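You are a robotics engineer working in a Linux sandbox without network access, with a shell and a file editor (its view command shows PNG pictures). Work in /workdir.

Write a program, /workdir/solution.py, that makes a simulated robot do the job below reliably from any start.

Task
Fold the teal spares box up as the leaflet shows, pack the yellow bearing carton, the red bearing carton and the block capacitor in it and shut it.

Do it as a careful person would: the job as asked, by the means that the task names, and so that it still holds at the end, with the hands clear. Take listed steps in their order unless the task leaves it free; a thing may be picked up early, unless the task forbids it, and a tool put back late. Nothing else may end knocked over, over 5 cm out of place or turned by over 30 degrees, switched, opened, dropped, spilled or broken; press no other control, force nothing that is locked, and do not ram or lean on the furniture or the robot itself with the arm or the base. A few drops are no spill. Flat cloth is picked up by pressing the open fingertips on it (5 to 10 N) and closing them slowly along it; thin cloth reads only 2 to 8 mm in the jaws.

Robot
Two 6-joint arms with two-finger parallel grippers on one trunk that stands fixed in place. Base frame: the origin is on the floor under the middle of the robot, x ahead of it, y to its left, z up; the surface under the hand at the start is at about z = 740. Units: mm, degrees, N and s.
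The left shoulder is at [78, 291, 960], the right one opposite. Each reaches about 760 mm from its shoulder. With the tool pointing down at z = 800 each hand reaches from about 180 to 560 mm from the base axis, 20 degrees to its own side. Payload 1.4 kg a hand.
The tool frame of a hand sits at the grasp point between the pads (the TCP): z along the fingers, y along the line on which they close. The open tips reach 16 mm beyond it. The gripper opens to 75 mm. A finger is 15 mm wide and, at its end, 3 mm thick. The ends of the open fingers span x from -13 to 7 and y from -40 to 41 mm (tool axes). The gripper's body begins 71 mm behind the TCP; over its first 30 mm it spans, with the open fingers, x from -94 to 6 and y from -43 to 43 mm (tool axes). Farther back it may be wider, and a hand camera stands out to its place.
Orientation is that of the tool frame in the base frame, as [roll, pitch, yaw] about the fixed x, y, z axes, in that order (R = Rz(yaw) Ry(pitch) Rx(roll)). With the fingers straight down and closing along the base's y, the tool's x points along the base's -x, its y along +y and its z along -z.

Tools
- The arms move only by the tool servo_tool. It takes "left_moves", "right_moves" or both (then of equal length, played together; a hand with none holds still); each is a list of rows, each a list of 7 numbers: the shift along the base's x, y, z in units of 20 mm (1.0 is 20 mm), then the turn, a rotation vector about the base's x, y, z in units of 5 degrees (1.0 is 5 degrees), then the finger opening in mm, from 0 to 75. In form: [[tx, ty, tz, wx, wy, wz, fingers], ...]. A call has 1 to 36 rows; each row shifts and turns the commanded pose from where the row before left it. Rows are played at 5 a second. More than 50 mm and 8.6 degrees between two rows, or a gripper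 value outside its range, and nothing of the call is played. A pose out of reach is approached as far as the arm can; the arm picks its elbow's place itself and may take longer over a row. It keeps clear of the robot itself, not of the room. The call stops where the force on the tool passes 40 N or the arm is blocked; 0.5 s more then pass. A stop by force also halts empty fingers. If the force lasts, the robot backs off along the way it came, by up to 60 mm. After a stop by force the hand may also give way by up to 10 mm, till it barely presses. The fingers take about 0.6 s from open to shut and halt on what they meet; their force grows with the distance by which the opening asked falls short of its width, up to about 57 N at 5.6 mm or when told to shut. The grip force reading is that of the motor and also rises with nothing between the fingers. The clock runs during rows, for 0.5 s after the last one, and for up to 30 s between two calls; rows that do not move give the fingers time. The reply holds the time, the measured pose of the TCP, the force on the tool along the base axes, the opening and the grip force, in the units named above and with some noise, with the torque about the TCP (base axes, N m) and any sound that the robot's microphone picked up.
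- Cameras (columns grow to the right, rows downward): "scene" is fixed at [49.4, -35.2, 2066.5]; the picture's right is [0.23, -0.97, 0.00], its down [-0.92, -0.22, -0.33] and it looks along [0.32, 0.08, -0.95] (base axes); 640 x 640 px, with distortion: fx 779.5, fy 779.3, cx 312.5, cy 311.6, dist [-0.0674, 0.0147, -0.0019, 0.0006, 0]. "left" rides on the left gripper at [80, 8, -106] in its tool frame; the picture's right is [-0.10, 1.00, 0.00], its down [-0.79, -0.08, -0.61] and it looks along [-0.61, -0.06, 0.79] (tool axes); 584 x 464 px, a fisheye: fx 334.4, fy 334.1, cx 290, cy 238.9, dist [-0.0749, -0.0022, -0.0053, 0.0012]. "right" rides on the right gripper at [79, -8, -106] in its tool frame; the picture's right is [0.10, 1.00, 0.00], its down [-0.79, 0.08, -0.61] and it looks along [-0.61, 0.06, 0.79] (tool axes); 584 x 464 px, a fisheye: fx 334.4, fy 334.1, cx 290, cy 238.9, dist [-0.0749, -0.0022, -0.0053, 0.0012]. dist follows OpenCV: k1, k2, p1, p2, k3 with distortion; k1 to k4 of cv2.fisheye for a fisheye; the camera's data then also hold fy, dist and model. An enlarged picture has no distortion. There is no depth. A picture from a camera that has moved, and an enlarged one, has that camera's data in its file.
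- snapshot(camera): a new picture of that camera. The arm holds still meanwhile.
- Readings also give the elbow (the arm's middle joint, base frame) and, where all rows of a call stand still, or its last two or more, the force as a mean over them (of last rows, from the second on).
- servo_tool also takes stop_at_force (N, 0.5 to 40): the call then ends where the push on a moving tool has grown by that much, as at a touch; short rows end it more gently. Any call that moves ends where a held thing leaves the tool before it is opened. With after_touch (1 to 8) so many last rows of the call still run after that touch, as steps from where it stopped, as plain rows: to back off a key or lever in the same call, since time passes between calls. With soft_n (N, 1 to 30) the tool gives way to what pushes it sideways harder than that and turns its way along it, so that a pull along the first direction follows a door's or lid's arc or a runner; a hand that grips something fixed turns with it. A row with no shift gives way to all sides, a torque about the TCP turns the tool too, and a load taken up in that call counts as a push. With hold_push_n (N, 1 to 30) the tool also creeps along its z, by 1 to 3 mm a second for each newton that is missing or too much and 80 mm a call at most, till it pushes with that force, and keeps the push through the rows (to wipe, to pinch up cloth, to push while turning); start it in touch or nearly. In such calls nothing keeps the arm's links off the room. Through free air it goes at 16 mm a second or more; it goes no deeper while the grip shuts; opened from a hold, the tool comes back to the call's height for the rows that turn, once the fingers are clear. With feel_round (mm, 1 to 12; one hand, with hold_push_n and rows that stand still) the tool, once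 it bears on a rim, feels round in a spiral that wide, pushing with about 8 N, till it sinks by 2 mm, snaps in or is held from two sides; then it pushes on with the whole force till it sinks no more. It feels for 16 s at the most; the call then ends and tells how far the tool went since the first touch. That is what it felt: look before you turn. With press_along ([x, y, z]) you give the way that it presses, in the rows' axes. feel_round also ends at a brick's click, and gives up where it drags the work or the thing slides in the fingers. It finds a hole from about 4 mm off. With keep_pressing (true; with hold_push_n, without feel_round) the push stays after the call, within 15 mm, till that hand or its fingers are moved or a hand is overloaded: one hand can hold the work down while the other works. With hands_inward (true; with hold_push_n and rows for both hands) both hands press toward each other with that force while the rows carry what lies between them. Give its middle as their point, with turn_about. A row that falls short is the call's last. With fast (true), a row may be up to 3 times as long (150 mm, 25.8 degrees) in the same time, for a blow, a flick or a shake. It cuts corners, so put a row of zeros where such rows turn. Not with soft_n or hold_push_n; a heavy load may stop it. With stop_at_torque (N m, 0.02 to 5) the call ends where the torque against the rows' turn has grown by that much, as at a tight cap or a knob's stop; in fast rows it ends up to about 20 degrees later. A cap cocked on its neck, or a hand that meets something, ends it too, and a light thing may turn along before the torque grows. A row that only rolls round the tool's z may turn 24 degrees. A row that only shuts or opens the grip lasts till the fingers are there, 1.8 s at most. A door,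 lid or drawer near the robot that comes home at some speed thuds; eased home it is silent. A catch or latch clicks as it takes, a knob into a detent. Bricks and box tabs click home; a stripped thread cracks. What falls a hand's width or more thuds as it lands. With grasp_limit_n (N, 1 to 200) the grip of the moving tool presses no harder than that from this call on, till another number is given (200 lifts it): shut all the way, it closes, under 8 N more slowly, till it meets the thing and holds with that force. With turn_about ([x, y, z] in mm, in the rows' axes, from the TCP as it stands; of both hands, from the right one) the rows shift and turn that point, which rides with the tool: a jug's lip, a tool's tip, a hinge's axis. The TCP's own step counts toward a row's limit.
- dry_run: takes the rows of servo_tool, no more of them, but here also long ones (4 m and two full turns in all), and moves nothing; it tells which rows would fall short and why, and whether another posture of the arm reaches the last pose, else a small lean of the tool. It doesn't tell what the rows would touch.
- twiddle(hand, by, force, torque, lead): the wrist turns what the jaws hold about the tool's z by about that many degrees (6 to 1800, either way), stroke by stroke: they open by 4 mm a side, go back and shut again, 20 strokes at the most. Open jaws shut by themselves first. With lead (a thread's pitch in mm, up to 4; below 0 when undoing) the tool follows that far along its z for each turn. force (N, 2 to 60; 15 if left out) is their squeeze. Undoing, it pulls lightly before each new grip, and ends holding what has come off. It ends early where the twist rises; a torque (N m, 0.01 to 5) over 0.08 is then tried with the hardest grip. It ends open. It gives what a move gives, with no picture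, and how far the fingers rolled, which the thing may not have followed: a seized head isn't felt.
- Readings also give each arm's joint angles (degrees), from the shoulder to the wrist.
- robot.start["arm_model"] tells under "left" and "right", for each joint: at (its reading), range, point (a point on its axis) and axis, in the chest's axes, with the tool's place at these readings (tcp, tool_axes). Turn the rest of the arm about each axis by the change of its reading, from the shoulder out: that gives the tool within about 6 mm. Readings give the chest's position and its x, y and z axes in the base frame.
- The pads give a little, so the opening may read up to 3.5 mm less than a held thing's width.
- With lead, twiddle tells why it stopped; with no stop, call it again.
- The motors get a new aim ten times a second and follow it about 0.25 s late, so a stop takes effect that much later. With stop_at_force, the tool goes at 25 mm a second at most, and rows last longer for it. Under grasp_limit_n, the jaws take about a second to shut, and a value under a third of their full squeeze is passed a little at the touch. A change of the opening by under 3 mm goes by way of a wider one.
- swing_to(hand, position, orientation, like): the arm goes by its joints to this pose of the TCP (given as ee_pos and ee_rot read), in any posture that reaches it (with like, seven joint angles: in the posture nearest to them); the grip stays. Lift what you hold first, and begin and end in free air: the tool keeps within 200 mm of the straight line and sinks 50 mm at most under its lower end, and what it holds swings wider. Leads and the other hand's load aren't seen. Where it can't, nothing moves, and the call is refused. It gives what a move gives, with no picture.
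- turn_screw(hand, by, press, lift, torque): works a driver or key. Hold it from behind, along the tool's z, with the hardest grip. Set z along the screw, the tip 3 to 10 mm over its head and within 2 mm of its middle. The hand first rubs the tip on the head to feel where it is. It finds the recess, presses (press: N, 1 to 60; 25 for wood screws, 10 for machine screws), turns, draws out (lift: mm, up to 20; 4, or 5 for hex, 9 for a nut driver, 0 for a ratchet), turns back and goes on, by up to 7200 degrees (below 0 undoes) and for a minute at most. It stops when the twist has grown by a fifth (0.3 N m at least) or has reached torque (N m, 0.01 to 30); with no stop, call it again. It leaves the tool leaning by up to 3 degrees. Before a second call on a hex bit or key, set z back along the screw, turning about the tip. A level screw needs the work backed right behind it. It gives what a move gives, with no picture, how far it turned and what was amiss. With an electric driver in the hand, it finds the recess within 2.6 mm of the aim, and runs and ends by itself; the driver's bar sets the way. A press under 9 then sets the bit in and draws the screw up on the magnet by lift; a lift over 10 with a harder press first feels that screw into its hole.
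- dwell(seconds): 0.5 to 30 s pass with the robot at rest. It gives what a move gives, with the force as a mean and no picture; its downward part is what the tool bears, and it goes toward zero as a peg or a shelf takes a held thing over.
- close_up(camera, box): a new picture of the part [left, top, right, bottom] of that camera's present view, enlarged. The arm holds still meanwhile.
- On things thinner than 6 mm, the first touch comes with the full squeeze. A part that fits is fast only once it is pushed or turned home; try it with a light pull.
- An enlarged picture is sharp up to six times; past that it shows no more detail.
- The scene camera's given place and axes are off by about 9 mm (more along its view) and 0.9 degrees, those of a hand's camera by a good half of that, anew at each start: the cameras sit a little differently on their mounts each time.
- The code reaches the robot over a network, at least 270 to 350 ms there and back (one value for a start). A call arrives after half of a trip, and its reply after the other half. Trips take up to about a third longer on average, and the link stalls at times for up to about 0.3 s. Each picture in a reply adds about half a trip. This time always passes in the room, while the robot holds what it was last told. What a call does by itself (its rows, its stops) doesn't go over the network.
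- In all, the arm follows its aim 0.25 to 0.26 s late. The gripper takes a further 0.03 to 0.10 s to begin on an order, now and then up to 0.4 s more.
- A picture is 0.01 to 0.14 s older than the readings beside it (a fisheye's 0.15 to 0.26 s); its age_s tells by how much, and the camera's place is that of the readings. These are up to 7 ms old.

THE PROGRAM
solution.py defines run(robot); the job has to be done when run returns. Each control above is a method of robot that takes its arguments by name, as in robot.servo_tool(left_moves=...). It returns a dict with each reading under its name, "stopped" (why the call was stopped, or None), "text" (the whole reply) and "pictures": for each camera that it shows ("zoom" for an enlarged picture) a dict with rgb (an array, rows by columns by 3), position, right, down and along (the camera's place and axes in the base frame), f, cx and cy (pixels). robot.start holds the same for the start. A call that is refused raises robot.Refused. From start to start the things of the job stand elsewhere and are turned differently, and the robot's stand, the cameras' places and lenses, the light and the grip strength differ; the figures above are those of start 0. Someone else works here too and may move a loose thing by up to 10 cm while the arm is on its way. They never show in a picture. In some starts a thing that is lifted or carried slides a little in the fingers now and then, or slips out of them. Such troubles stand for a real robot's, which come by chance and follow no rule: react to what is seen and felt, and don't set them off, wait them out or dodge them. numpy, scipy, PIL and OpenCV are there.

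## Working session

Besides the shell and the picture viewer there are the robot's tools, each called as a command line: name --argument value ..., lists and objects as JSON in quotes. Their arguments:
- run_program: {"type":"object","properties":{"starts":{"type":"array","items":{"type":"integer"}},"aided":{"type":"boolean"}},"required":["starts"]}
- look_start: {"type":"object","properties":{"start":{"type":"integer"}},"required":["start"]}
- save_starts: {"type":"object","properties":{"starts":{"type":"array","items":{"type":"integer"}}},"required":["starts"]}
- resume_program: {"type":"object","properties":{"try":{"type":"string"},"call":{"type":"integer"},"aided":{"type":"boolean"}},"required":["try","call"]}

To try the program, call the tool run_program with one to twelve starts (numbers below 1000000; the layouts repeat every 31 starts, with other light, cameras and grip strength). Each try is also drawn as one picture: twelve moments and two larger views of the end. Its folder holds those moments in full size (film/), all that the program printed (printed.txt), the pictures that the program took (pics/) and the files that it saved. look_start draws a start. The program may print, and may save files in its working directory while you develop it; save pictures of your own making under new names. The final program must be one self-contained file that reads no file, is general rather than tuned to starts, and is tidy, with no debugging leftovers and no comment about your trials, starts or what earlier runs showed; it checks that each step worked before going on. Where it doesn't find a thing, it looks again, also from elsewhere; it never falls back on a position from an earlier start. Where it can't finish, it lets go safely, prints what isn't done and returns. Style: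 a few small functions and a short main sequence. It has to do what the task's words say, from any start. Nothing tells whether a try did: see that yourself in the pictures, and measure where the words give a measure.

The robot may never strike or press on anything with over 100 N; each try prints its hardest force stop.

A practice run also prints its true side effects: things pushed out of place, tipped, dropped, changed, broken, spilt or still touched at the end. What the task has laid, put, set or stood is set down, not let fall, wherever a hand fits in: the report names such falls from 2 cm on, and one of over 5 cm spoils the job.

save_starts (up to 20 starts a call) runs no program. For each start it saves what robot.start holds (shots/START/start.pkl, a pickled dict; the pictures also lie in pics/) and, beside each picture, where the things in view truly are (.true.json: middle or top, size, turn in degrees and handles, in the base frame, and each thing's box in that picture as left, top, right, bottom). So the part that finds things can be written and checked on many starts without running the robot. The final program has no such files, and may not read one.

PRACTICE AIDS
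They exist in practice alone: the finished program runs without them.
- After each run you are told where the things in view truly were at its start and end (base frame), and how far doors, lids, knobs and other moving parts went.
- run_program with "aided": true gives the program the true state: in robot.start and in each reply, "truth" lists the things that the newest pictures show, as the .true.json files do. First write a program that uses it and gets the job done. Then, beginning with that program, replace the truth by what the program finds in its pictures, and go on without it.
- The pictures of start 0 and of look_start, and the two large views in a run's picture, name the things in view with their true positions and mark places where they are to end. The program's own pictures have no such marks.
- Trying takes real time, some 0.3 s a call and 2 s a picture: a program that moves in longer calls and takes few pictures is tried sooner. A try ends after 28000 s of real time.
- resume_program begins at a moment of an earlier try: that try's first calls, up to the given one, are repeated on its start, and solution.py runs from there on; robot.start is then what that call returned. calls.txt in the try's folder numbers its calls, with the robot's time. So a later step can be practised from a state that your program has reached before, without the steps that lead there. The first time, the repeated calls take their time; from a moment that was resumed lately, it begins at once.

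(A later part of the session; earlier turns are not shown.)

```bash
cd /workdir; ls; cat solution.py; cat spy.py
```

```text
__pycache__
build.py
core.py
dev.py
kin.py
mont.py
ovl.py
pics
pin.py
runs
sh.py
shots
solution.py
spy.py
src
start0
tmp
vis.py
import sys; sys.path.insert(0,'/workdir')
from spy import *
def run(robot):
    s,c=begin(robot,'/workdir/runs/031_start53/ck_right_wing.pkl'); V=start_no()//31
    def chk(h): s.film(); c.look(h)
    def single(n,h,k,p0,p,hold,*g): return (n.replace(' ','_'),lambda:(nip(c,n,h,k,p0),raise_flap(c,(n,h,k,p),hold,*g),chk(h)))
    def ear(n,h,fl,hold): return (n.replace(' ','_'),lambda:(turn_ear(c,n,h,fl,hold),chk(h)))
    def sl(n,*p): return (n,lambda:slide(c,np.array(p,float)))
    def dr(n,*p): return (n,lambda:drag(c,np.array(p,float)))
    ears=[ear('left back ear','right',0,((-150,0),-120,0,0,0)),ear('right back ear','right',180,((-150,0),-90,0,12,180)),
          ear('left front ear','left',0,((160,0),-150,0,0,0)),ear('right front ear','left',180,((220,0),-150,0,0,0))]
    front=[('nip',lambda:nip(c,'inner wall','left',90,0,lean=32)),('front',lambda:(fold_front(c,('front wall','left',90,-15),((40,0),-120,0,22,-60)),chk('left')))]
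    lid=[single('left wing','right',90,0,-30,((200,-30),150,0,22,180),170),single('right wing','right',-90,-5,-30,((200,10),-120,0,22,180),170),single('flap','right',-90,5,0,((140,0),120,0,22,180),174,20)]
    shut=('shut',lambda:(shut_lid(c,('back wall','right',-90,30),('left',90,-15)),s.film(),let_go(c,['right'],50),s.film()))
    def prk():
        search_item(c,'block capacitor'); sw=swept_by(np.r_[slide_path(np.array([390,-60,-45.]),np.array([362,-28,-25.])),slide_path(np.array([362,-28,-25.]),np.array([360,45,-82.]))])
        park(c,'block capacitor',sw)
    def pk(n):
        if n not in c.items: search_item(c,n)
        for k in range(3):
            pack(c,n); s.say('packed',packed(c,n))
            if packed(c,n): break
    g=[(147,16,12),(147,16,14.5),(147,8,13)][V%3]
    seq=[('find',lambda:find_box(c)),sl('R',390,-60,-45),single('right side','right',-90,0,-30,((0,10),-120,0,22,180),*g),dr('L',362,-28,-25),
         single('left side','left',90,3,*[(0,((0,-30),0,0,12,-120)),(15,((0,-30),180,0,22,-60))][V%2],*g),dr('B',360,45,-82)]+ears+front+[('park',prk),dr('W',360,85,-82)]+lid+[(n.split()[0],lambda n=n:pk(n)) for n in ITEMS]+[shut]
    steps(s,seq,'right_wing',tries=1)
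"""dev harness: logs, checkpoints"""
import sys,os,re,pickle,time,copy; sys.path.insert(0,'/workdir')
import numpy as np
from core import *
import core
np.set_printoptions(precision=1,suppress=True,linewidth=220)
def start_no(): return int(re.search(r'start(\d+)',os.getcwd()).group(1))
def short(n): return ''.join(w[0] for w in n.split()) if ' ' in n else n
def f(a,p=1): return '['+' '.join(f'{x:.{p}f}' for x in a)+']'
class Spy:
    def __init__(s,robot,n=0):
        s.r=robot; s.start=robot.start; s.n=n; s.out=open('out.txt','w'); s.last=robot.start; s.looks=[]; s.moves=[]; s.truth={}; s.t=0; s.cell=None
    def __getattr__(s,k):
        fn=getattr(s.r,k)
        def call(**kw):
            r=fn(**kw); s.n+=1; s.last=r; s.t=r.get('time',s.t)
            for t in r.get('truth',[]): s.truth[t['name']+str(t.get('size',[''])[0] if 'carton' in t['name'] else '')]=t
            return r
        return call
    def item(s,name):
        t=[t for t in s.truth.values() if t.get('size',[0])[0]==ITEMS[name].size[0]]
        return f(np.r_[t[0]['centre'],t[0]['yaw']%180,t[0]['tilt']],0) if t else '-'
    def ang(s):
        o=''
        for t in s.last.get('truth',[]):
            if t['name']=='teal spares box': o=f"box({t['centre'][0]:.0f},{t['centre'][1]:.0f},{t['centre'][2]-741:.0f},{wrap(t['yaw']+90):.0f},t{t['tilt']}) "+o
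            if 'now' in t and abs(t['now'])>1.5: o+=f"{short(t['name'][16:])}={t['now']:.0f} "
        return o
    def say(s,*a): print(f'{s.n} {s.t:.0f}s',*[f(x) if isinstance(x,np.ndarray) else f'{x:.1f}' if isinstance(x,float) else x for x in a],file=s.out,flush=True)
    def played(s,cell,routes,done):
        o=''; B=np.linalg.inv(cell.box.frame)
        for h in routes:
            a=cell.arms[h]; p=(B@a.pose)[:3,3]; o+=f" {h[0]}{f(p,0)}"+(f" e{f(p-(B@a.way.pose)[:3,3],0)}" if done else '')+f" w{a.width:.0f}"+(f" F{f(B[:3,:3]@a.way.push[:3],0)}" if a.way.push.any() else '')
            if done: s.moves.append((s.n,h,a.joints,a.wanted,a.slack.copy(),0,a.way.push,a.adrift,s.last[h+'_ft_force']))
        snd=[l for l in s.last['text'].splitlines() if re.search('sound|click|thud|short|heard|snap|micro',l,re.I)]
        s.say('  .'+o,s.ang(),(s.last['stopped'] or '')[:150],' '.join(snd)[:200])
    def looking(s,cell,hand,view):
        a=cell.arms[hand]; s.looks.append(dict(n=s.n,hand=hand,state=cell.box.state.copy(),cover=cell.box.cover.copy(),mount=a.mount,lens=a.lens,truth=copy.deepcopy(s.truth)))
    def looked(s,cell,hand,view,tag):
        b=cell.box; s.say('look',hand[0],tag,b.last[0],b.last[1],f(b.shape[:3]),'off',f(cell.arms[hand].offsets),' '.join(f'{short(n)}={b.angle(n):.0f}' for n in NAMES[1:] if abs(b.angle(n))>2))
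    def film(s,r=190,p=(0,0,20)):
        sc=s.scene; q=carry(s.cell.box.frame,p); c=project(sc,camera_pose(sc),q); k=r*sc['f']/np.linalg.norm(q-sc['position'])
        s.close_up(camera='scene',box=[int(x) for x in np.clip([c[0]-k,c[1]-k,c[0]+k,c[1]+k],0,639)]); s.say('film')
    def check(s,name):
        c=s.cell; r=c.robot; c.robot=None; pickle.dump((s.n,c,s.scene),open(f'ck_{name}.pkl','wb')); c.robot=r; s.say('=====',name); s.dump()
    def dump(s): pickle.dump((s.looks,s.moves),open('log.pkl','wb'))
def begin(robot,ck=None):
    s=Spy(robot)
    if ck:
        s.n,cell,s.scene=pickle.load(open(ck,'rb')); cell.robot=s; cell.__dict__.setdefault('items',{}); cell.__dict__.setdefault('clicks',0); b=cell.box; b.shape=b.state[12:]
        for i,a in enumerate(cell.arms.values()): a.offsets=b.state[6*i:6*i+6]
    else: cell=Cell(s); s.scene={k:v for k,v in robot.start['pictures']['scene'].items() if k!='rgb'}
    s.cell=cell
    return s,cell
def steps(s,seq,after=None,tries=1):
    import traceback
    names=[n for n,_ in seq]; bad=0
    for n,fn in seq[names.index(after)+1 if after else 0:]:
        try: fn()
        except Trouble as e:
            s.say('TROUBLE',e); bad+=1
            try: s.film(); withdraw(s.cell)
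            except Trouble as e: s.say('TROUBLE2',e); break
            if bad>tries: break
        except Exception: s.say('EXC',traceback.format_exc()[-700:]); break
        s.check(n)
    s.dump()
```

```bash
cd /workdir; wc -l src/*.py; cat src/a_base.py src/b_box.py
```

```text
  289 src/a_base.py
  263 src/b_box.py
  304 src/c_cell.py
  215 src/d_fold.py
  203 src/e_items.py
 1274 total
"""Fold the teal spares box, pack two cartons and a capacitor in it and shut it.

Lengths are in mm, angles in degrees, forces in N. A pose is a 4 x 4 matrix; that of a
hand has its origin between the ends of the fingers. The box frame lies on the table
under the middle of the floor panel, with x toward the lid.
"""
from collections import namedtuple

import cv2
import numpy as np
from scipy.ndimage import map_coordinates
from scipy.optimize import least_squares
from scipy.spatial.transform import Rotation

TABLE = 740.0
CARD = 2.7
OPEN = 75.0
UP = np.array([0.0, 0.0, 1.0])
HANDS = ("left", "right")


class Trouble(Exception):
    """A step did not work."""


# ---------------------------------------------------------------- poses

def heading(angle):
    return np.array([np.cos(np.radians(angle)), np.sin(np.radians(angle)), 0.0])


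def wrap(angle):
    return (angle + 180.0) % 360.0 - 180.0


def shift(vector):
    pose = np.eye(4)
    pose[:3, 3] = vector
    return pose


def turn(vector, about=(0.0, 0.0, 0.0)):
    """The pose that turns by a rotation vector about a point."""
    pose = np.eye(4)
    pose[:3, :3] = cv2.Rodrigues(np.radians(np.asarray(vector, float)))[0]
    pose[:3, 3] = about - pose[:3, :3] @ about
    return pose


def turn_between(first, second):
    return Rotation.from_matrix(second[:3, :3] @ first[:3, :3].T).as_rotvec(degrees=True)


def blend(first, second, share):
    pose = turn(share * turn_between(first, second)) @ first
    pose[:3, 3] = first[:3, 3] + share * (second[:3, 3] - first[:3, 3])
    return pose


def carry(pose, points):
    return np.asarray(points, float) @ pose[:3, :3].T + pose[:3, 3]


def on_table(place):
    """The pose of a frame that lies on the table at (x, y, heading)."""
    return shift([place[0], place[1], TABLE]) @ turn(UP * place[2])


def aim(point, camera, pitch=0.0, lean=0.0, toward=0.0):
    """A hand that points down at a point, with its camera on the side of a heading.

    Its top is tipped to the camera's side by pitch, then to the heading toward by lean.
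    """
    upright = turn(UP * camera) @ np.diag([1.0, -1.0, -1.0, 1.0])
    return shift(point) @ turn(heading(toward + 90) * lean) @ turn(heading(camera + 90) * pitch) @ upright


# ---------------------------------------------------------------- arms

SHOULDERS = {"left": np.array([60.0, 300.0, 960.0]), "right": np.array([60.0, -300.0, 960.0])}
JOINT_AXES = np.eye(3)[[2, 1, 1, 1, 0, 2]]
LINKS = np.array([[20, 0, 0], [0, 0, 264], [0, 0, 252.2], [0, 0, 74], [0, 0, 0], [43.8, 0, 182.5]])
JOINT_RANGE = np.array([[-110, 110], [-85, 115], [20, 155], [-73, 100], [-85, 85], [-117, 117]])
STIFFNESS = np.radians([80e3, 80e3, 80e3, 12e3, 12e3, 12e3])  # N mm per degree
FRICTION = np.array([0.12, 0.35, 0.28, 0.34, 0.24, 0.18])  # how far a moving joint trails its command
FLEX = 0.065  # the share of a joint's give that its reading misses
TCP = shift([0, 0, -16])
# Balls (link, x, y, z, radius) that cover the forearm, the wrist, the hand and its camera.
BALLS = np.array([[3, 0, 0, -180, 34], [3, 0, 0, -110, 30], [3, 0, 0, -40, 36], [3, 10, 0, 14, 46], [4, 0, 0, -9, 32],
                  [4, -68, 0, -3, 35], [6, -44, 0, -170, 31], [6, -44, 0, -125, 31], [6, -13, 0, -57, 20], [6, 0, 0, -10, 11],
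                  [6, -89, 60, -87, 8], [6, -89, -60, -87, 8], [6, -80, 0, -95, 18], [6, -10, 42, -95, 10],
                  [6, -10, -42, -95, 10], [6, 38, 0, -135, 8], [6, 87, 0, -133, 15]])

# A way point of a hand: its pose, its opening, and the force and torque (N mm) that it exerts.
Way = namedtuple("Way", "pose width push", defaults=[np.zeros(6)])


def chain(hand, joints):
    """The poses of the shoulder and of the six links, the last being the hand; joints may be an array of postures."""
    poses = [np.broadcast_to(shift(SHOULDERS[hand]), (*joints.shape[:-1], 4, 4))]
    for axis, link, angles in zip(JOINT_AXES, LINKS, np.moveaxis(np.radians(joints), -1, 0)):
        skew = np.pad(np.cross(np.eye(3), axis), (0, 1))
        turned = np.eye(4) + np.multiply.outer(np.sin(angles), skew) + np.multiply.outer(1 - np.cos(angles), skew @ skew)
        poses.append(poses[-1] @ turned @ shift(link))
    return np.stack(poses, -3)


def solve(hand, pose, bent=0):
    """The joint angles for a pose of the hand, or an array of poses; the elbow stays bent by so much."""
    axes = pose[..., :3, :3]
    wrist = pose[..., :3, 3] - axes @ LINKS[5] - SHOULDERS[hand]
    swing = np.arctan2(wrist[..., 1], wrist[..., 0])
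    outward = np.stack([np.cos(swing), np.sin(swing), 0 * swing], -1)
    fingers = axes[..., 2]
    pitch = np.arctan2(-(fingers * outward).sum(-1), -fingers[..., 2])
    tilt = -np.arcsin((fingers * np.cross(UP, outward)).sum(-1))
    unrolled = UP * np.sin(pitch)[..., None] - outward * np.cos(pitch)[..., None]
    roll = np.arctan2(-(unrolled * axes[..., 1]).sum(-1), (unrolled * axes[..., 0]).sum(-1))
    upper, fore, link = LINKS[1:4, 2]
    out = np.hypot(wrist[..., 0], wrist[..., 1]) - LINKS[0, 0] + link * np.sin(pitch)
    high = wrist[..., 2] + link * np.cos(pitch)
    elbow = np.arccos(np.clip((out ** 2 + high ** 2 - upper ** 2 - fore ** 2) / (2 * upper * fore), -1, heading(bent)[0]))
    lift = np.arctan2(out, high) - np.arctan2(fore * np.sin(elbow), upper + fore * np.cos(elbow))
    return np.degrees(np.stack([swing, lift, elbow, np.pi + pitch - lift - elbow, tilt, roll], -1))


def joint_margins(hand, poses):
    """By how many degrees the tightest joint stays within its range at each pose."""
    joints = solve(hand, np.asarray(poses))
    return np.minimum(joints - JOINT_RANGE[:, 0], JOINT_RANGE[:, 1] - joints).min(-1)


def balls(hand, joints):
    poses = np.take(chain(hand, joints), BALLS[:, 0], -3)
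    return np.einsum("...kij,kj->...ki", poses[..., :3, :3], BALLS[:, 1:4]) + poses[..., :3, 3]


def clearance(left, right):
    """How far the arms are apart in each pair of postures."""
    apart = np.linalg.norm(balls("left", left)[..., None, :] - balls("right", right)[..., None, :, :], axis=-1)
    return (apart - BALLS[:, 4:] - BALLS[:, 4]).min((-2, -1))


def give(hand, joints, push):
    """By how much the soft joints give way when the hand pushes."""
    poses = chain(hand, joints)
    axes = np.einsum("...kij,kj->...ki", poses[..., :6, :3, :3], JOINT_AXES)
    levers = np.cross(axes, poses[..., 6:, :3, 3] - poses[..., :6, :3, 3])
    return np.einsum("...kj,...j->...k", np.concatenate([levers, axes], -1), push) / STIFFNESS


class Arm:
    """One soft arm: what it reads, what it was told and how both differ from the truth."""

    def __init__(self, name, start):
        self.name = name
        self.offsets = np.zeros(6)
        self.slack = np.zeros(6)
        self.read(start)
        self.lens = np.linalg.inv(self.read_pose) @ camera_pose(start["pictures"][name])
        self.mount = np.eye(4)
        self.restart()

    def read(self, reply):
        angles = Rotation.from_euler("xyz", reply[self.name + "_ee_rot"], degrees=True)
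        tcp = shift(reply[self.name + "_ee_pos"]) @ turn(angles.as_rotvec(degrees=True))
        self.read_pose = tcp @ np.linalg.inv(TCP)
        self.joints = solve(self.name, self.read_pose)
        self.width = reply[self.name + "_width"]
        self.grip = reply[self.name + "_finger_force"]

    def restart(self):
        """After a stop the robot commands about the pose that it measured."""
        self.command = self.read_pose @ TCP
        self.wanted, self.flex = self.joints, 0.0
        self.way = Way(self.pose, min(self.width, OPEN))
        self.adrift = True

    @property
    def pose(self):
        return chain(self.name, self.joints + self.offsets - self.flex)[6]

    def rows(self, way):
        """The rows that take the hand to a way point and make it push with its force."""
        joints = solve(self.name, way.pose, 17)
        wanted = joints - self.offsets
        self.slack = np.clip(self.slack + (wanted - self.wanted) / 0.3, -1, 1)
        deflection = give(self.name, joints, way.push)
        deep = chain(self.name, joints + deflection)[6] @ TCP
        excess = max(np.linalg.norm((deep - way.pose @ TCP)[:3, 3]) / 108, np.linalg.norm(turn_between(way.pose, deep)) / 18, 1)
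        command = chain(self.name, wanted + FRICTION * self.slack + deflection / excess)[6] @ TCP
        step = np.r_[(command - self.command)[:3, 3] / 20, turn_between(self.command, command) / 5]
        count = int(max(np.linalg.norm(step[:3]) / 2.45, np.linalg.norm(step[3:]) / 1.7)) + 1
        self.command, self.wanted, self.way, self.flex = command, wanted, way, FLEX * deflection / excess
        return [[*map(float, step / count), float(way.width)]] * count


def steps_between(first, second, step):
    """How many rows it takes between two way points, at step mm a row and with a gentle change of force."""
    return int(max(np.linalg.norm((second.pose - first.pose)[:3, 3]) / step,
                   np.linalg.norm(turn_between(first.pose, second.pose)) / 7,
                   np.linalg.norm((second.push - first.push)[:3]) / 5) - 1e-6) + 1


def between(first, second, count):
    return [Way(blend(first.pose, second.pose, share), second.width, first.push + share * (second.push - first.push))
            for share in np.arange(1, count + 1) / count]


def line(first, second, step):
    return between(first, second, steps_between(first, second, step))


# ---------------------------------------------------------------- cameras

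def camera_pose(picture):
    pose = shift(picture["position"])
    axes = np.stack([picture["right"], picture["down"], picture["along"]], 1)
    pose[:3, :3] = Rotation.from_matrix(axes).as_matrix()
    return pose


def project(picture, eye, points):
    """The pixels of points, for a camera at the pose eye."""
    x, y, z = np.moveaxis((points - eye[:3, 3]) @ eye[:3, :3], -1, 0)
    if picture.get("model") == "fisheye":
        radius = np.hypot(x, y) + 1e-9
        angle = np.minimum(np.arctan2(radius, z), 1.3)
        gain = angle * np.polyval([*picture["dist"][::-1], 1], angle ** 2) / radius
    else:
        k1, k2 = picture.get("dist", (0, 0))[:2]
        gain = np.polyval([k2, k1, 1], (x ** 2 + y ** 2) / z ** 2) / z
    return np.stack([picture["cx"] + picture["f"] * gain * x,
                     picture["cy"] + picture.get("fy", picture["f"]) * gain * y], -1)


def sample(image, pixels):
    return map_coordinates(image, [pixels[..., 1], pixels[..., 0]], order=1, cval=0.0)


def tealness(rgb):
    """Well above 0 on the card, below 0 on the table and on cut edges, near 0 on the grey robot."""
    rgb = rgb.astype("f4")
    return (rgb[..., 1] + rgb[..., 2] - 2 * rgb[..., 0]) / (rgb.sum(-1) + 30)


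FINGER_ENDS = np.array([[5.3, -38.9, -0.3], [5.3, 38.9, -0.3]])


def find_finger_end(picture, near):
    """The pixel of the tip of a grey finger that is seen against the card, or None."""
    size, scale = 180, picture["f"] / 668
    to_picture = np.array([[scale, 0, near[0] - scale * size / 2], [0, scale, near[1] - scale * size / 2]])
    patch = cv2.warpAffine(cv2.GaussianBlur(picture["rgb"].astype("f4"), (0, 0), 0.7), to_picture, (size, size),
                           flags=cv2.INTER_CUBIC | cv2.WARP_INVERSE_MAP, borderMode=cv2.BORDER_REPLICATE)
    grey = (np.ptp(patch, axis=-1) < 0.2 * (patch.max(-1) + 15)).astype("u1")
    labels = cv2.connectedComponents(cv2.morphologyEx(grey, cv2.MORPH_OPEN, np.ones((3, 3), "u1")))[1]
    if not labels[-1].any():
        return None
    finger = labels == np.bincount(labels[-1][labels[-1] > 0]).argmax()
    row = np.argmax(finger.any(1))
    column = int(np.nonzero(finger[row])[0].mean())
    if not (14 <= row <= size - 25 and 14 < column < size - 14) or finger[row + 12].sum() > 30:
        return None
    behind = np.median(patch[row - 12:row - 7, column - 6:column + 7], (0, 1))
    own = np.median(patch[row + 8:row + 14][finger[row + 8:row + 14]], 0)
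    hue = behind - behind.mean()
    share = (patch[row - 8:row + 12, column - 12:column + 13] - own) @ hue / (hue @ (behind - own))
    tip = cv2.resize(share, None, fx=4, fy=4, interpolation=cv2.INTER_CUBIC) < 0.5
    top = np.argmax(tip.sum(1) >= 24)
    if tip[top].sum() < 24:
        return None
    return to_picture @ [column - 12.375 + np.nonzero(tip[top:top + 24])[1].mean() / 4, row - 8.5 + top / 4, 1]


def fit_mount(picture, lens):
    """How a hand's camera is off its given place, from where it sees the open fingers; or None."""
    ends = [find_finger_end(picture, pixel) for pixel in project(picture, lens, FINGER_ENDS)]
    if ends[0] is None or ends[1] is None:
        return None

    def mount(error):
        return shift(error[:3]) @ turn(error[3:], lens[:3, 3])

    def misfit(error):
        pixels = project(picture, mount(error) @ lens, FINGER_ENDS) - ends
        return np.r_[pixels.ravel() * 1000 / picture["f"], error[:3] / 5, error[3:] / 0.4]

    return mount(least_squares(misfit, np.zeros(6)).x)


# ---------------------------------------------------------------- the box

# A panel hangs on its parent by a crease through the point hinge and lies toward the heading out.
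Panel = namedtuple("Panel", "parent hinge out outline")


def both_halves(half):
    return half + [(x, -y) for x, y in half[::-1]]


def blank_panels():
    panels = {
        "floor": Panel(None, (0, 0), 0, both_halves([(71.5, 76.5), (-71.5, 76.5)])),
        "front wall": Panel("floor", (-71.5, 0), 180, both_halves([(-71.5, 77.8), (-119.6, 77.8)])),
        "wall top": Panel("front wall", (-119.6, 0), 180, both_halves([(-119.6, 73.6), (-126.5, 73.6)])),
        "inner wall": Panel("wall top", (-126.5, 0), 180, both_halves(
            [(-126.5, 73.5), (-173, 70.7), (-173, 61), (-175.7, 59), (-175.7, 25), (-173, 23)])),
        "back wall": Panel("floor", (71.5, 0), 0, both_halves([(119.7, 77.8), (71.5, 77.8)])),
        "lid": Panel("back wall", (119.7, 0), 0, both_halves([(252.7, 72), (119.7, 72)])),
        "flap": Panel("lid", (252.7, 0), 0, both_halves([(293, 55.5), (252.7, 66.5)]))}
    for side, sign in (("left", 1), ("right", -1)):
        for name, parent, hinge, out, outline in (
                ("side", "floor", (0, 76.5), 90, [(68.2, 76.5), (68.2, 124.5), (-68.2, 124.5), (-68.2, 76.5)]),
                ("front ear", side + " side", (-68.2, 100), 180,
                 [(-68.2, 122.7), (-108, 122.7), (-127.8, 112.3), (-127.8, 79.4), (-68.2, 79.4)]),
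                ("back ear", side + " side", (68.2, 100), 0,
                 [(68.2, 79.4), (123.3, 79.4), (123.3, 112.3), (104.5, 122.7), (68.2, 122.7)]),
                ("wing", "lid", (200, 72), 90,
                 [(245, 72), (231, 111.7), (170, 111.7), (146, 98), (133, 87), (127.5, 79), (126, 72)])):
            panels[f"{side} {name}"] = Panel(parent, (hinge[0], sign * hinge[1]), sign * out,
                                             [(x, sign * y) for x, y in outline[::sign]])
    return panels


PANELS = blank_panels()
NAMES = list(PANELS)
MAP_CORNER = np.array([-200, -150])


def panel_map():
    """The number of the panel at each half millimetre of the flat blank."""
    numbers = np.full((600, 1040), -1, np.int32)
    for number, panel in enumerate(PANELS.values()):
        cv2.fillPoly(numbers, [np.rint((np.array(panel.outline) - MAP_CORNER) * 2).astype("i4")], number)
    return numbers


PANEL_MAP = panel_map()


def panel_at(points):
    cells = np.rint(np.clip((points[..., :2] - MAP_CORNER) * 2, 0, [1039, 599])).astype(int)
    return PANEL_MAP[cells[..., 1], cells[..., 0]]


def rim_points():
    """Points along the panels' edges: their panels, places and outward normals, and if the edge is a cut one."""
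    rim = []
    for number, panel in enumerate(PANELS.values()):
        corners = np.c_[panel.outline, np.full(len(panel.outline), CARD / 2)]
        for first, second in zip(corners, np.roll(corners, -1, 0)):
            length = np.linalg.norm(second - first)
            along = (second - first) / length
            rim += [(number, first + along * far, np.cross(along, UP)) for far in np.arange(4, length - 3, 5)]
    numbers, points, normals = map(np.array, zip(*rim))
    return numbers, points, normals, panel_at(points + 0.8 * normals) < 0


RIM_PANELS, RIM_POINTS, RIM_NORMALS, RIM_CUT = rim_points()


def panel_poses(shape):
    """The poses that take each panel from the flat blank to its place. A shape is x, y, heading and the creases' angles."""
    poses = {None: on_table(shape[:3])}
    for (name, panel), angle in zip(PANELS.items(), [0, *shape[3:]]):
        poses[name] = poses[panel.parent] @ turn(heading(panel.out - 90) * angle, (*panel.hinge, CARD / 2))
    return np.array([poses[name] for name in NAMES])


def first_hit(poses, origin, points):
    """Where the lines from origin through points first meet the card, as a share of the way to the points."""
    nearest = np.full(points.shape[:-1], np.inf)
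    for number, back in enumerate(np.linalg.inv(poses)):
        start = carry(back, origin)
        rays = carry(back, points) - start
        share = (CARD * (start[2] > CARD / 2) - start[2]) / (rays[..., 2] + 1e-9)
        meets = (share > 0) & (panel_at(start + share[..., None] * rays) == number)
        nearest = np.where(meets, np.minimum(nearest, share), nearest)
    return nearest


def rim_in_space(poses, origin):
    """The rim points on those faces of the card that look toward origin, and their outward normals."""
    poses = poses[RIM_PANELS]
    points = np.einsum("kij,kj->ki", poses[:, :3, :3], RIM_POINTS) + poses[:, :3, 3]
    faces = poses[:, :3, 2]
    points += faces * np.sign(((origin - points) * faces).sum(1))[:, None] * CARD / 2
    return points, np.einsum("kij,kj->ki", poses[:, :3, :3], RIM_NORMALS), faces


class View:
    """A picture, made ready for finding the card's edges in it."""

    def __init__(self, picture):
        self.picture = picture
        rgb = picture["rgb"].astype("f4")
        self.teal = tealness(rgb)
        self.level = rgb[..., 1] + rgb[..., 2] - 2 * rgb[..., 0]
        self.lit = (cv2.erode(cv2.dilate(rgb.max(-1), np.ones((5, 5))), np.ones((17, 17))) > 6).astype("f4")

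    def rim(self, shape, eye):
        """The rim points that should show as an edge: their numbers, pixels and outward directions."""
        poses, origin = panel_poses(shape), eye[:3, 3]
        points, normals, faces = rim_in_space(poses, origin)
        pixels = project(self.picture, eye, points)
        along = project(self.picture, eye, points + np.cross(normals, faces)) - pixels
        across = along[:, ::-1] * [1, -1] / (np.linalg.norm(along, axis=1)[:, None] + 1e-9)
        across *= np.sign(((project(self.picture, eye, points + normals) - pixels) * across).sum(1))[:, None]
        sight = (origin - points) / np.linalg.norm(origin - points, axis=1)[:, None]
        beyond = normals - sight * (normals * sight).sum(1)[:, None]
        beyond /= np.linalg.norm(beyond, axis=1)[:, None]
        free = np.isinf(first_hit(poses, origin, points + 2.5 * beyond))
        striped = RIM_CUT & ((normals * sight).sum(1) > 0.55) & (points[:, 2] > TABLE + 10)
        shown = (free | striped) & (first_hit(poses, origin, points) > 0.98) & (sample(self.lit, pixels) > 0.9)
        return np.nonzero(shown)[0], pixels[shown], across[shown], ~striped[shown]

    def edges(self, pixels, across, reach):
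        """How far out from each pixel the teal ends, and whether such an end was found."""
        steps = np.arange(-reach - 6, reach + 6.1, 0.5)
        lines = pixels[:, None] + steps[:, None] * across[:, None]
        aside = across[:, None, ::-1] * [2, -2]
        teal, level = (sum(sample(image, lines + k * aside) for k in (-1, 0, 1)) / 3 for image in (self.teal, self.level))
        ends = (teal[:, 6:-18] > 0.18) & (np.minimum(teal[:, 17:-7], teal[:, 22:-2]) < -0.04)
        drop = np.where(ends, level[:, 8:-16] - level[:, 16:-8], 0) / (1 + np.abs(steps[12:-12]) / reach)
        best = drop.argmax(1) + 12
        near = np.take_along_axis(level, best[:, None] + np.arange(-6, 7), 1)
        inside, outside = near[:, :2].mean(1)[:, None], near[:, -2:].mean(1)[:, None]
        filled = np.clip((near - outside) / (inside - outside + 1e-6), 0, 1).sum(1)
        return steps[best] + (filled - 6.5) / 2, drop.max(1, initial=0) > 8

    def agreement(self, shape, eye, panels=None):
        """How many rim points show an edge where they should, and how many plainly do not."""
        numbers, pixels, across, plain = self.rim(shape, eye)
        chosen = np.isin(RIM_PANELS[numbers], RIM_PANELS if panels is None else panels)
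        found = self.edges(pixels, across, 2.5)[1]
        wrong = (sample(self.teal, pixels - 4 * across) < -0.1) | (sample(self.teal, pixels + 3 * across) > 0.25)
        return (found & chosen).sum(), (wrong & plain & chosen & ~found).sum()


CELL = 4.0
GROUND = np.stack(np.meshgrid(np.arange(80, 900, CELL), np.arange(-560, 560, CELL), [TABLE], indexing="ij"), -1)[:, :, 0]


def search_box(views, shape, turns):
    """The place (x, y, heading) at which the box best covers the teal in some (view, eye) pairs."""
    votes = 0
    for view, eye in views:
        pixels = project(view.picture, eye, GROUND)
        teal = sample(view.teal, pixels) * sample(view.lit, pixels)
        votes = votes + 1.0 * (teal > 0.2) - 1.0 * (teal < -0.1)
    span = np.arange(-320, 321, CELL)
    patch = np.stack(np.meshgrid(span, span, [0], indexing="ij"), -1)[:, :, 0] + [shape[0], shape[1], TABLE]
    cover = np.isfinite(first_hit(panel_poses(shape), views[0][1][:3, 3], patch)).astype("f4")
    stamp = 2 * cover - cv2.dilate(cover, np.ones((11, 11)))
    middle = len(span) // 2
    votes = np.pad(np.clip(votes, -1, 1).astype("f4"), middle)
    best = []
    for angle in turns:
        turned = cv2.warpAffine(stamp, cv2.getRotationMatrix2D((middle, middle), float(angle), 1), stamp.shape)
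        score, cell = cv2.minMaxLoc(cv2.matchTemplate(votes, turned, cv2.TM_CCORR))[1::2]
        best.append((score / cover.sum(), *GROUND[cell[1], cell[0], :2], shape[2] + angle))
    return max(best)[0], np.array(max(best)[1:])


class Tracker:
    """A Kalman filter for the arms' joint offsets and the box's shape, fed by the hand cameras."""

    def __init__(self, arms):
        self.arms = arms
        self.state = np.zeros(15 + len(NAMES) - 1)
        self.cover = np.diag(np.r_[[2.5] * 12, 30, 30, 5, [0.2] * (len(NAMES) - 1)] ** 2)
        self.shape = self.state[12:]
        for number, arm in enumerate(arms.values()):
            arm.offsets = self.state[6 * number:6 * number + 6]

    @property
    def frame(self):
        return on_table(self.shape)

    def angle(self, name):
        return self.shape[2 + NAMES.index(name)]

    def forget(self, index, value, spread):
        self.state[index] = value
        self.cover[index, :] = self.cover[:, index] = 0
        self.cover[index, index] = np.square(spread)

    def expect_place(self, place):
        self.forget([12, 13, 14], place, [30, 30, 10])

    def expect_angle(self, name, angle, spread=8.0):
        self.forget(14 + NAMES.index(name), angle, spread)

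    def eye(self, arm, view, state=None):
        """Where the camera truly was when it took a picture."""
        first = 6 * HANDS.index(arm.name)
        offsets = (self.state if state is None else state)[first:first + 6]
        joints = solve(arm.name, camera_pose(view.picture) @ np.linalg.inv(arm.lens))
        return chain(arm.name, joints + offsets)[6] @ arm.mount @ arm.lens

    def fit(self, arm, view, state, reaches):
        """The state and covariance that best explain the edges in a picture."""
        first = 6 * HANDS.index(arm.name)
        drift = np.r_[np.zeros(12), 1.0, 1.0, 0.4, np.where(np.abs(self.shape[3:]) > 3, 1.5, 0.1)]
        drift[first:first + 6] = 0.15
        prior = np.linalg.inv(self.cover + np.diag(drift ** 2))
        state = state.copy()

        def pixels_at(state, numbers):
            eye = self.eye(arm, view, state)
            return project(view.picture, eye, rim_in_space(panel_poses(state[12:]), eye[:3, 3])[0][numbers])

        for reach in reaches:
            numbers, pixels, across, _ = view.rim(state[12:], self.eye(arm, view, state))
            miss, found = view.edges(pixels, across, reach)
            slopes = np.zeros((len(numbers), len(state)))
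            for index in np.nonzero(drift)[0]:
                nudged = state + 0.01 * (np.arange(len(state)) == index)
                slopes[:, index] = np.clip(((pixels_at(nudged, numbers) - pixels) * across).sum(1) / 0.01, -30, 30)
            noise, step = max(reach / 4, 1.0), np.zeros(len(state))
            for _ in range(6):
                weights = found * np.where(RIM_CUT[numbers], 1, 0.1) / (noise ** 2 + (miss - slopes @ step) ** 2)
                information = prior + slopes.T @ (weights[:, None] * slopes)
                step = np.linalg.solve(information, prior @ (self.state - state) + slopes.T @ (weights * miss))
            state += step
        return state, np.linalg.inv(information)

    def update(self, arm, view, reaches=(20, 10, 5, 3, 3), guess=None):
        """Take in a picture; False if the box does not show in it as expected."""
        state = self.state.copy()
        if guess is not None:
            state[12:15] = guess
        state, cover = self.fit(arm, view, state, reaches)
        right, wrong = view.agreement(state[12:], self.eye(arm, view, state))
        self.last = (right, wrong, state - self.state)  #dbg
        if right < 30 or wrong > 0.45 * right:
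            return False
        self.state[:], self.cover = state, cover
        return True

    def scan(self, arm, view, name, angles):
        """Try angles for one crease against a picture and go on from the best."""
        eye, shape = self.eye(arm, view), self.shape.copy()
        scores = []
        for angle in angles:
            shape[2 + NAMES.index(name)] = angle
            right, wrong = view.agreement(shape, eye, [NAMES.index(name)])
            scores.append(right - 0.5 * wrong)
        self.scores = scores  #dbg
        self.expect_angle(name, angles[np.argmax(np.convolve(scores, [0.3, 1, 0.3], "same"))], 4.0)
        return max(scores)
```

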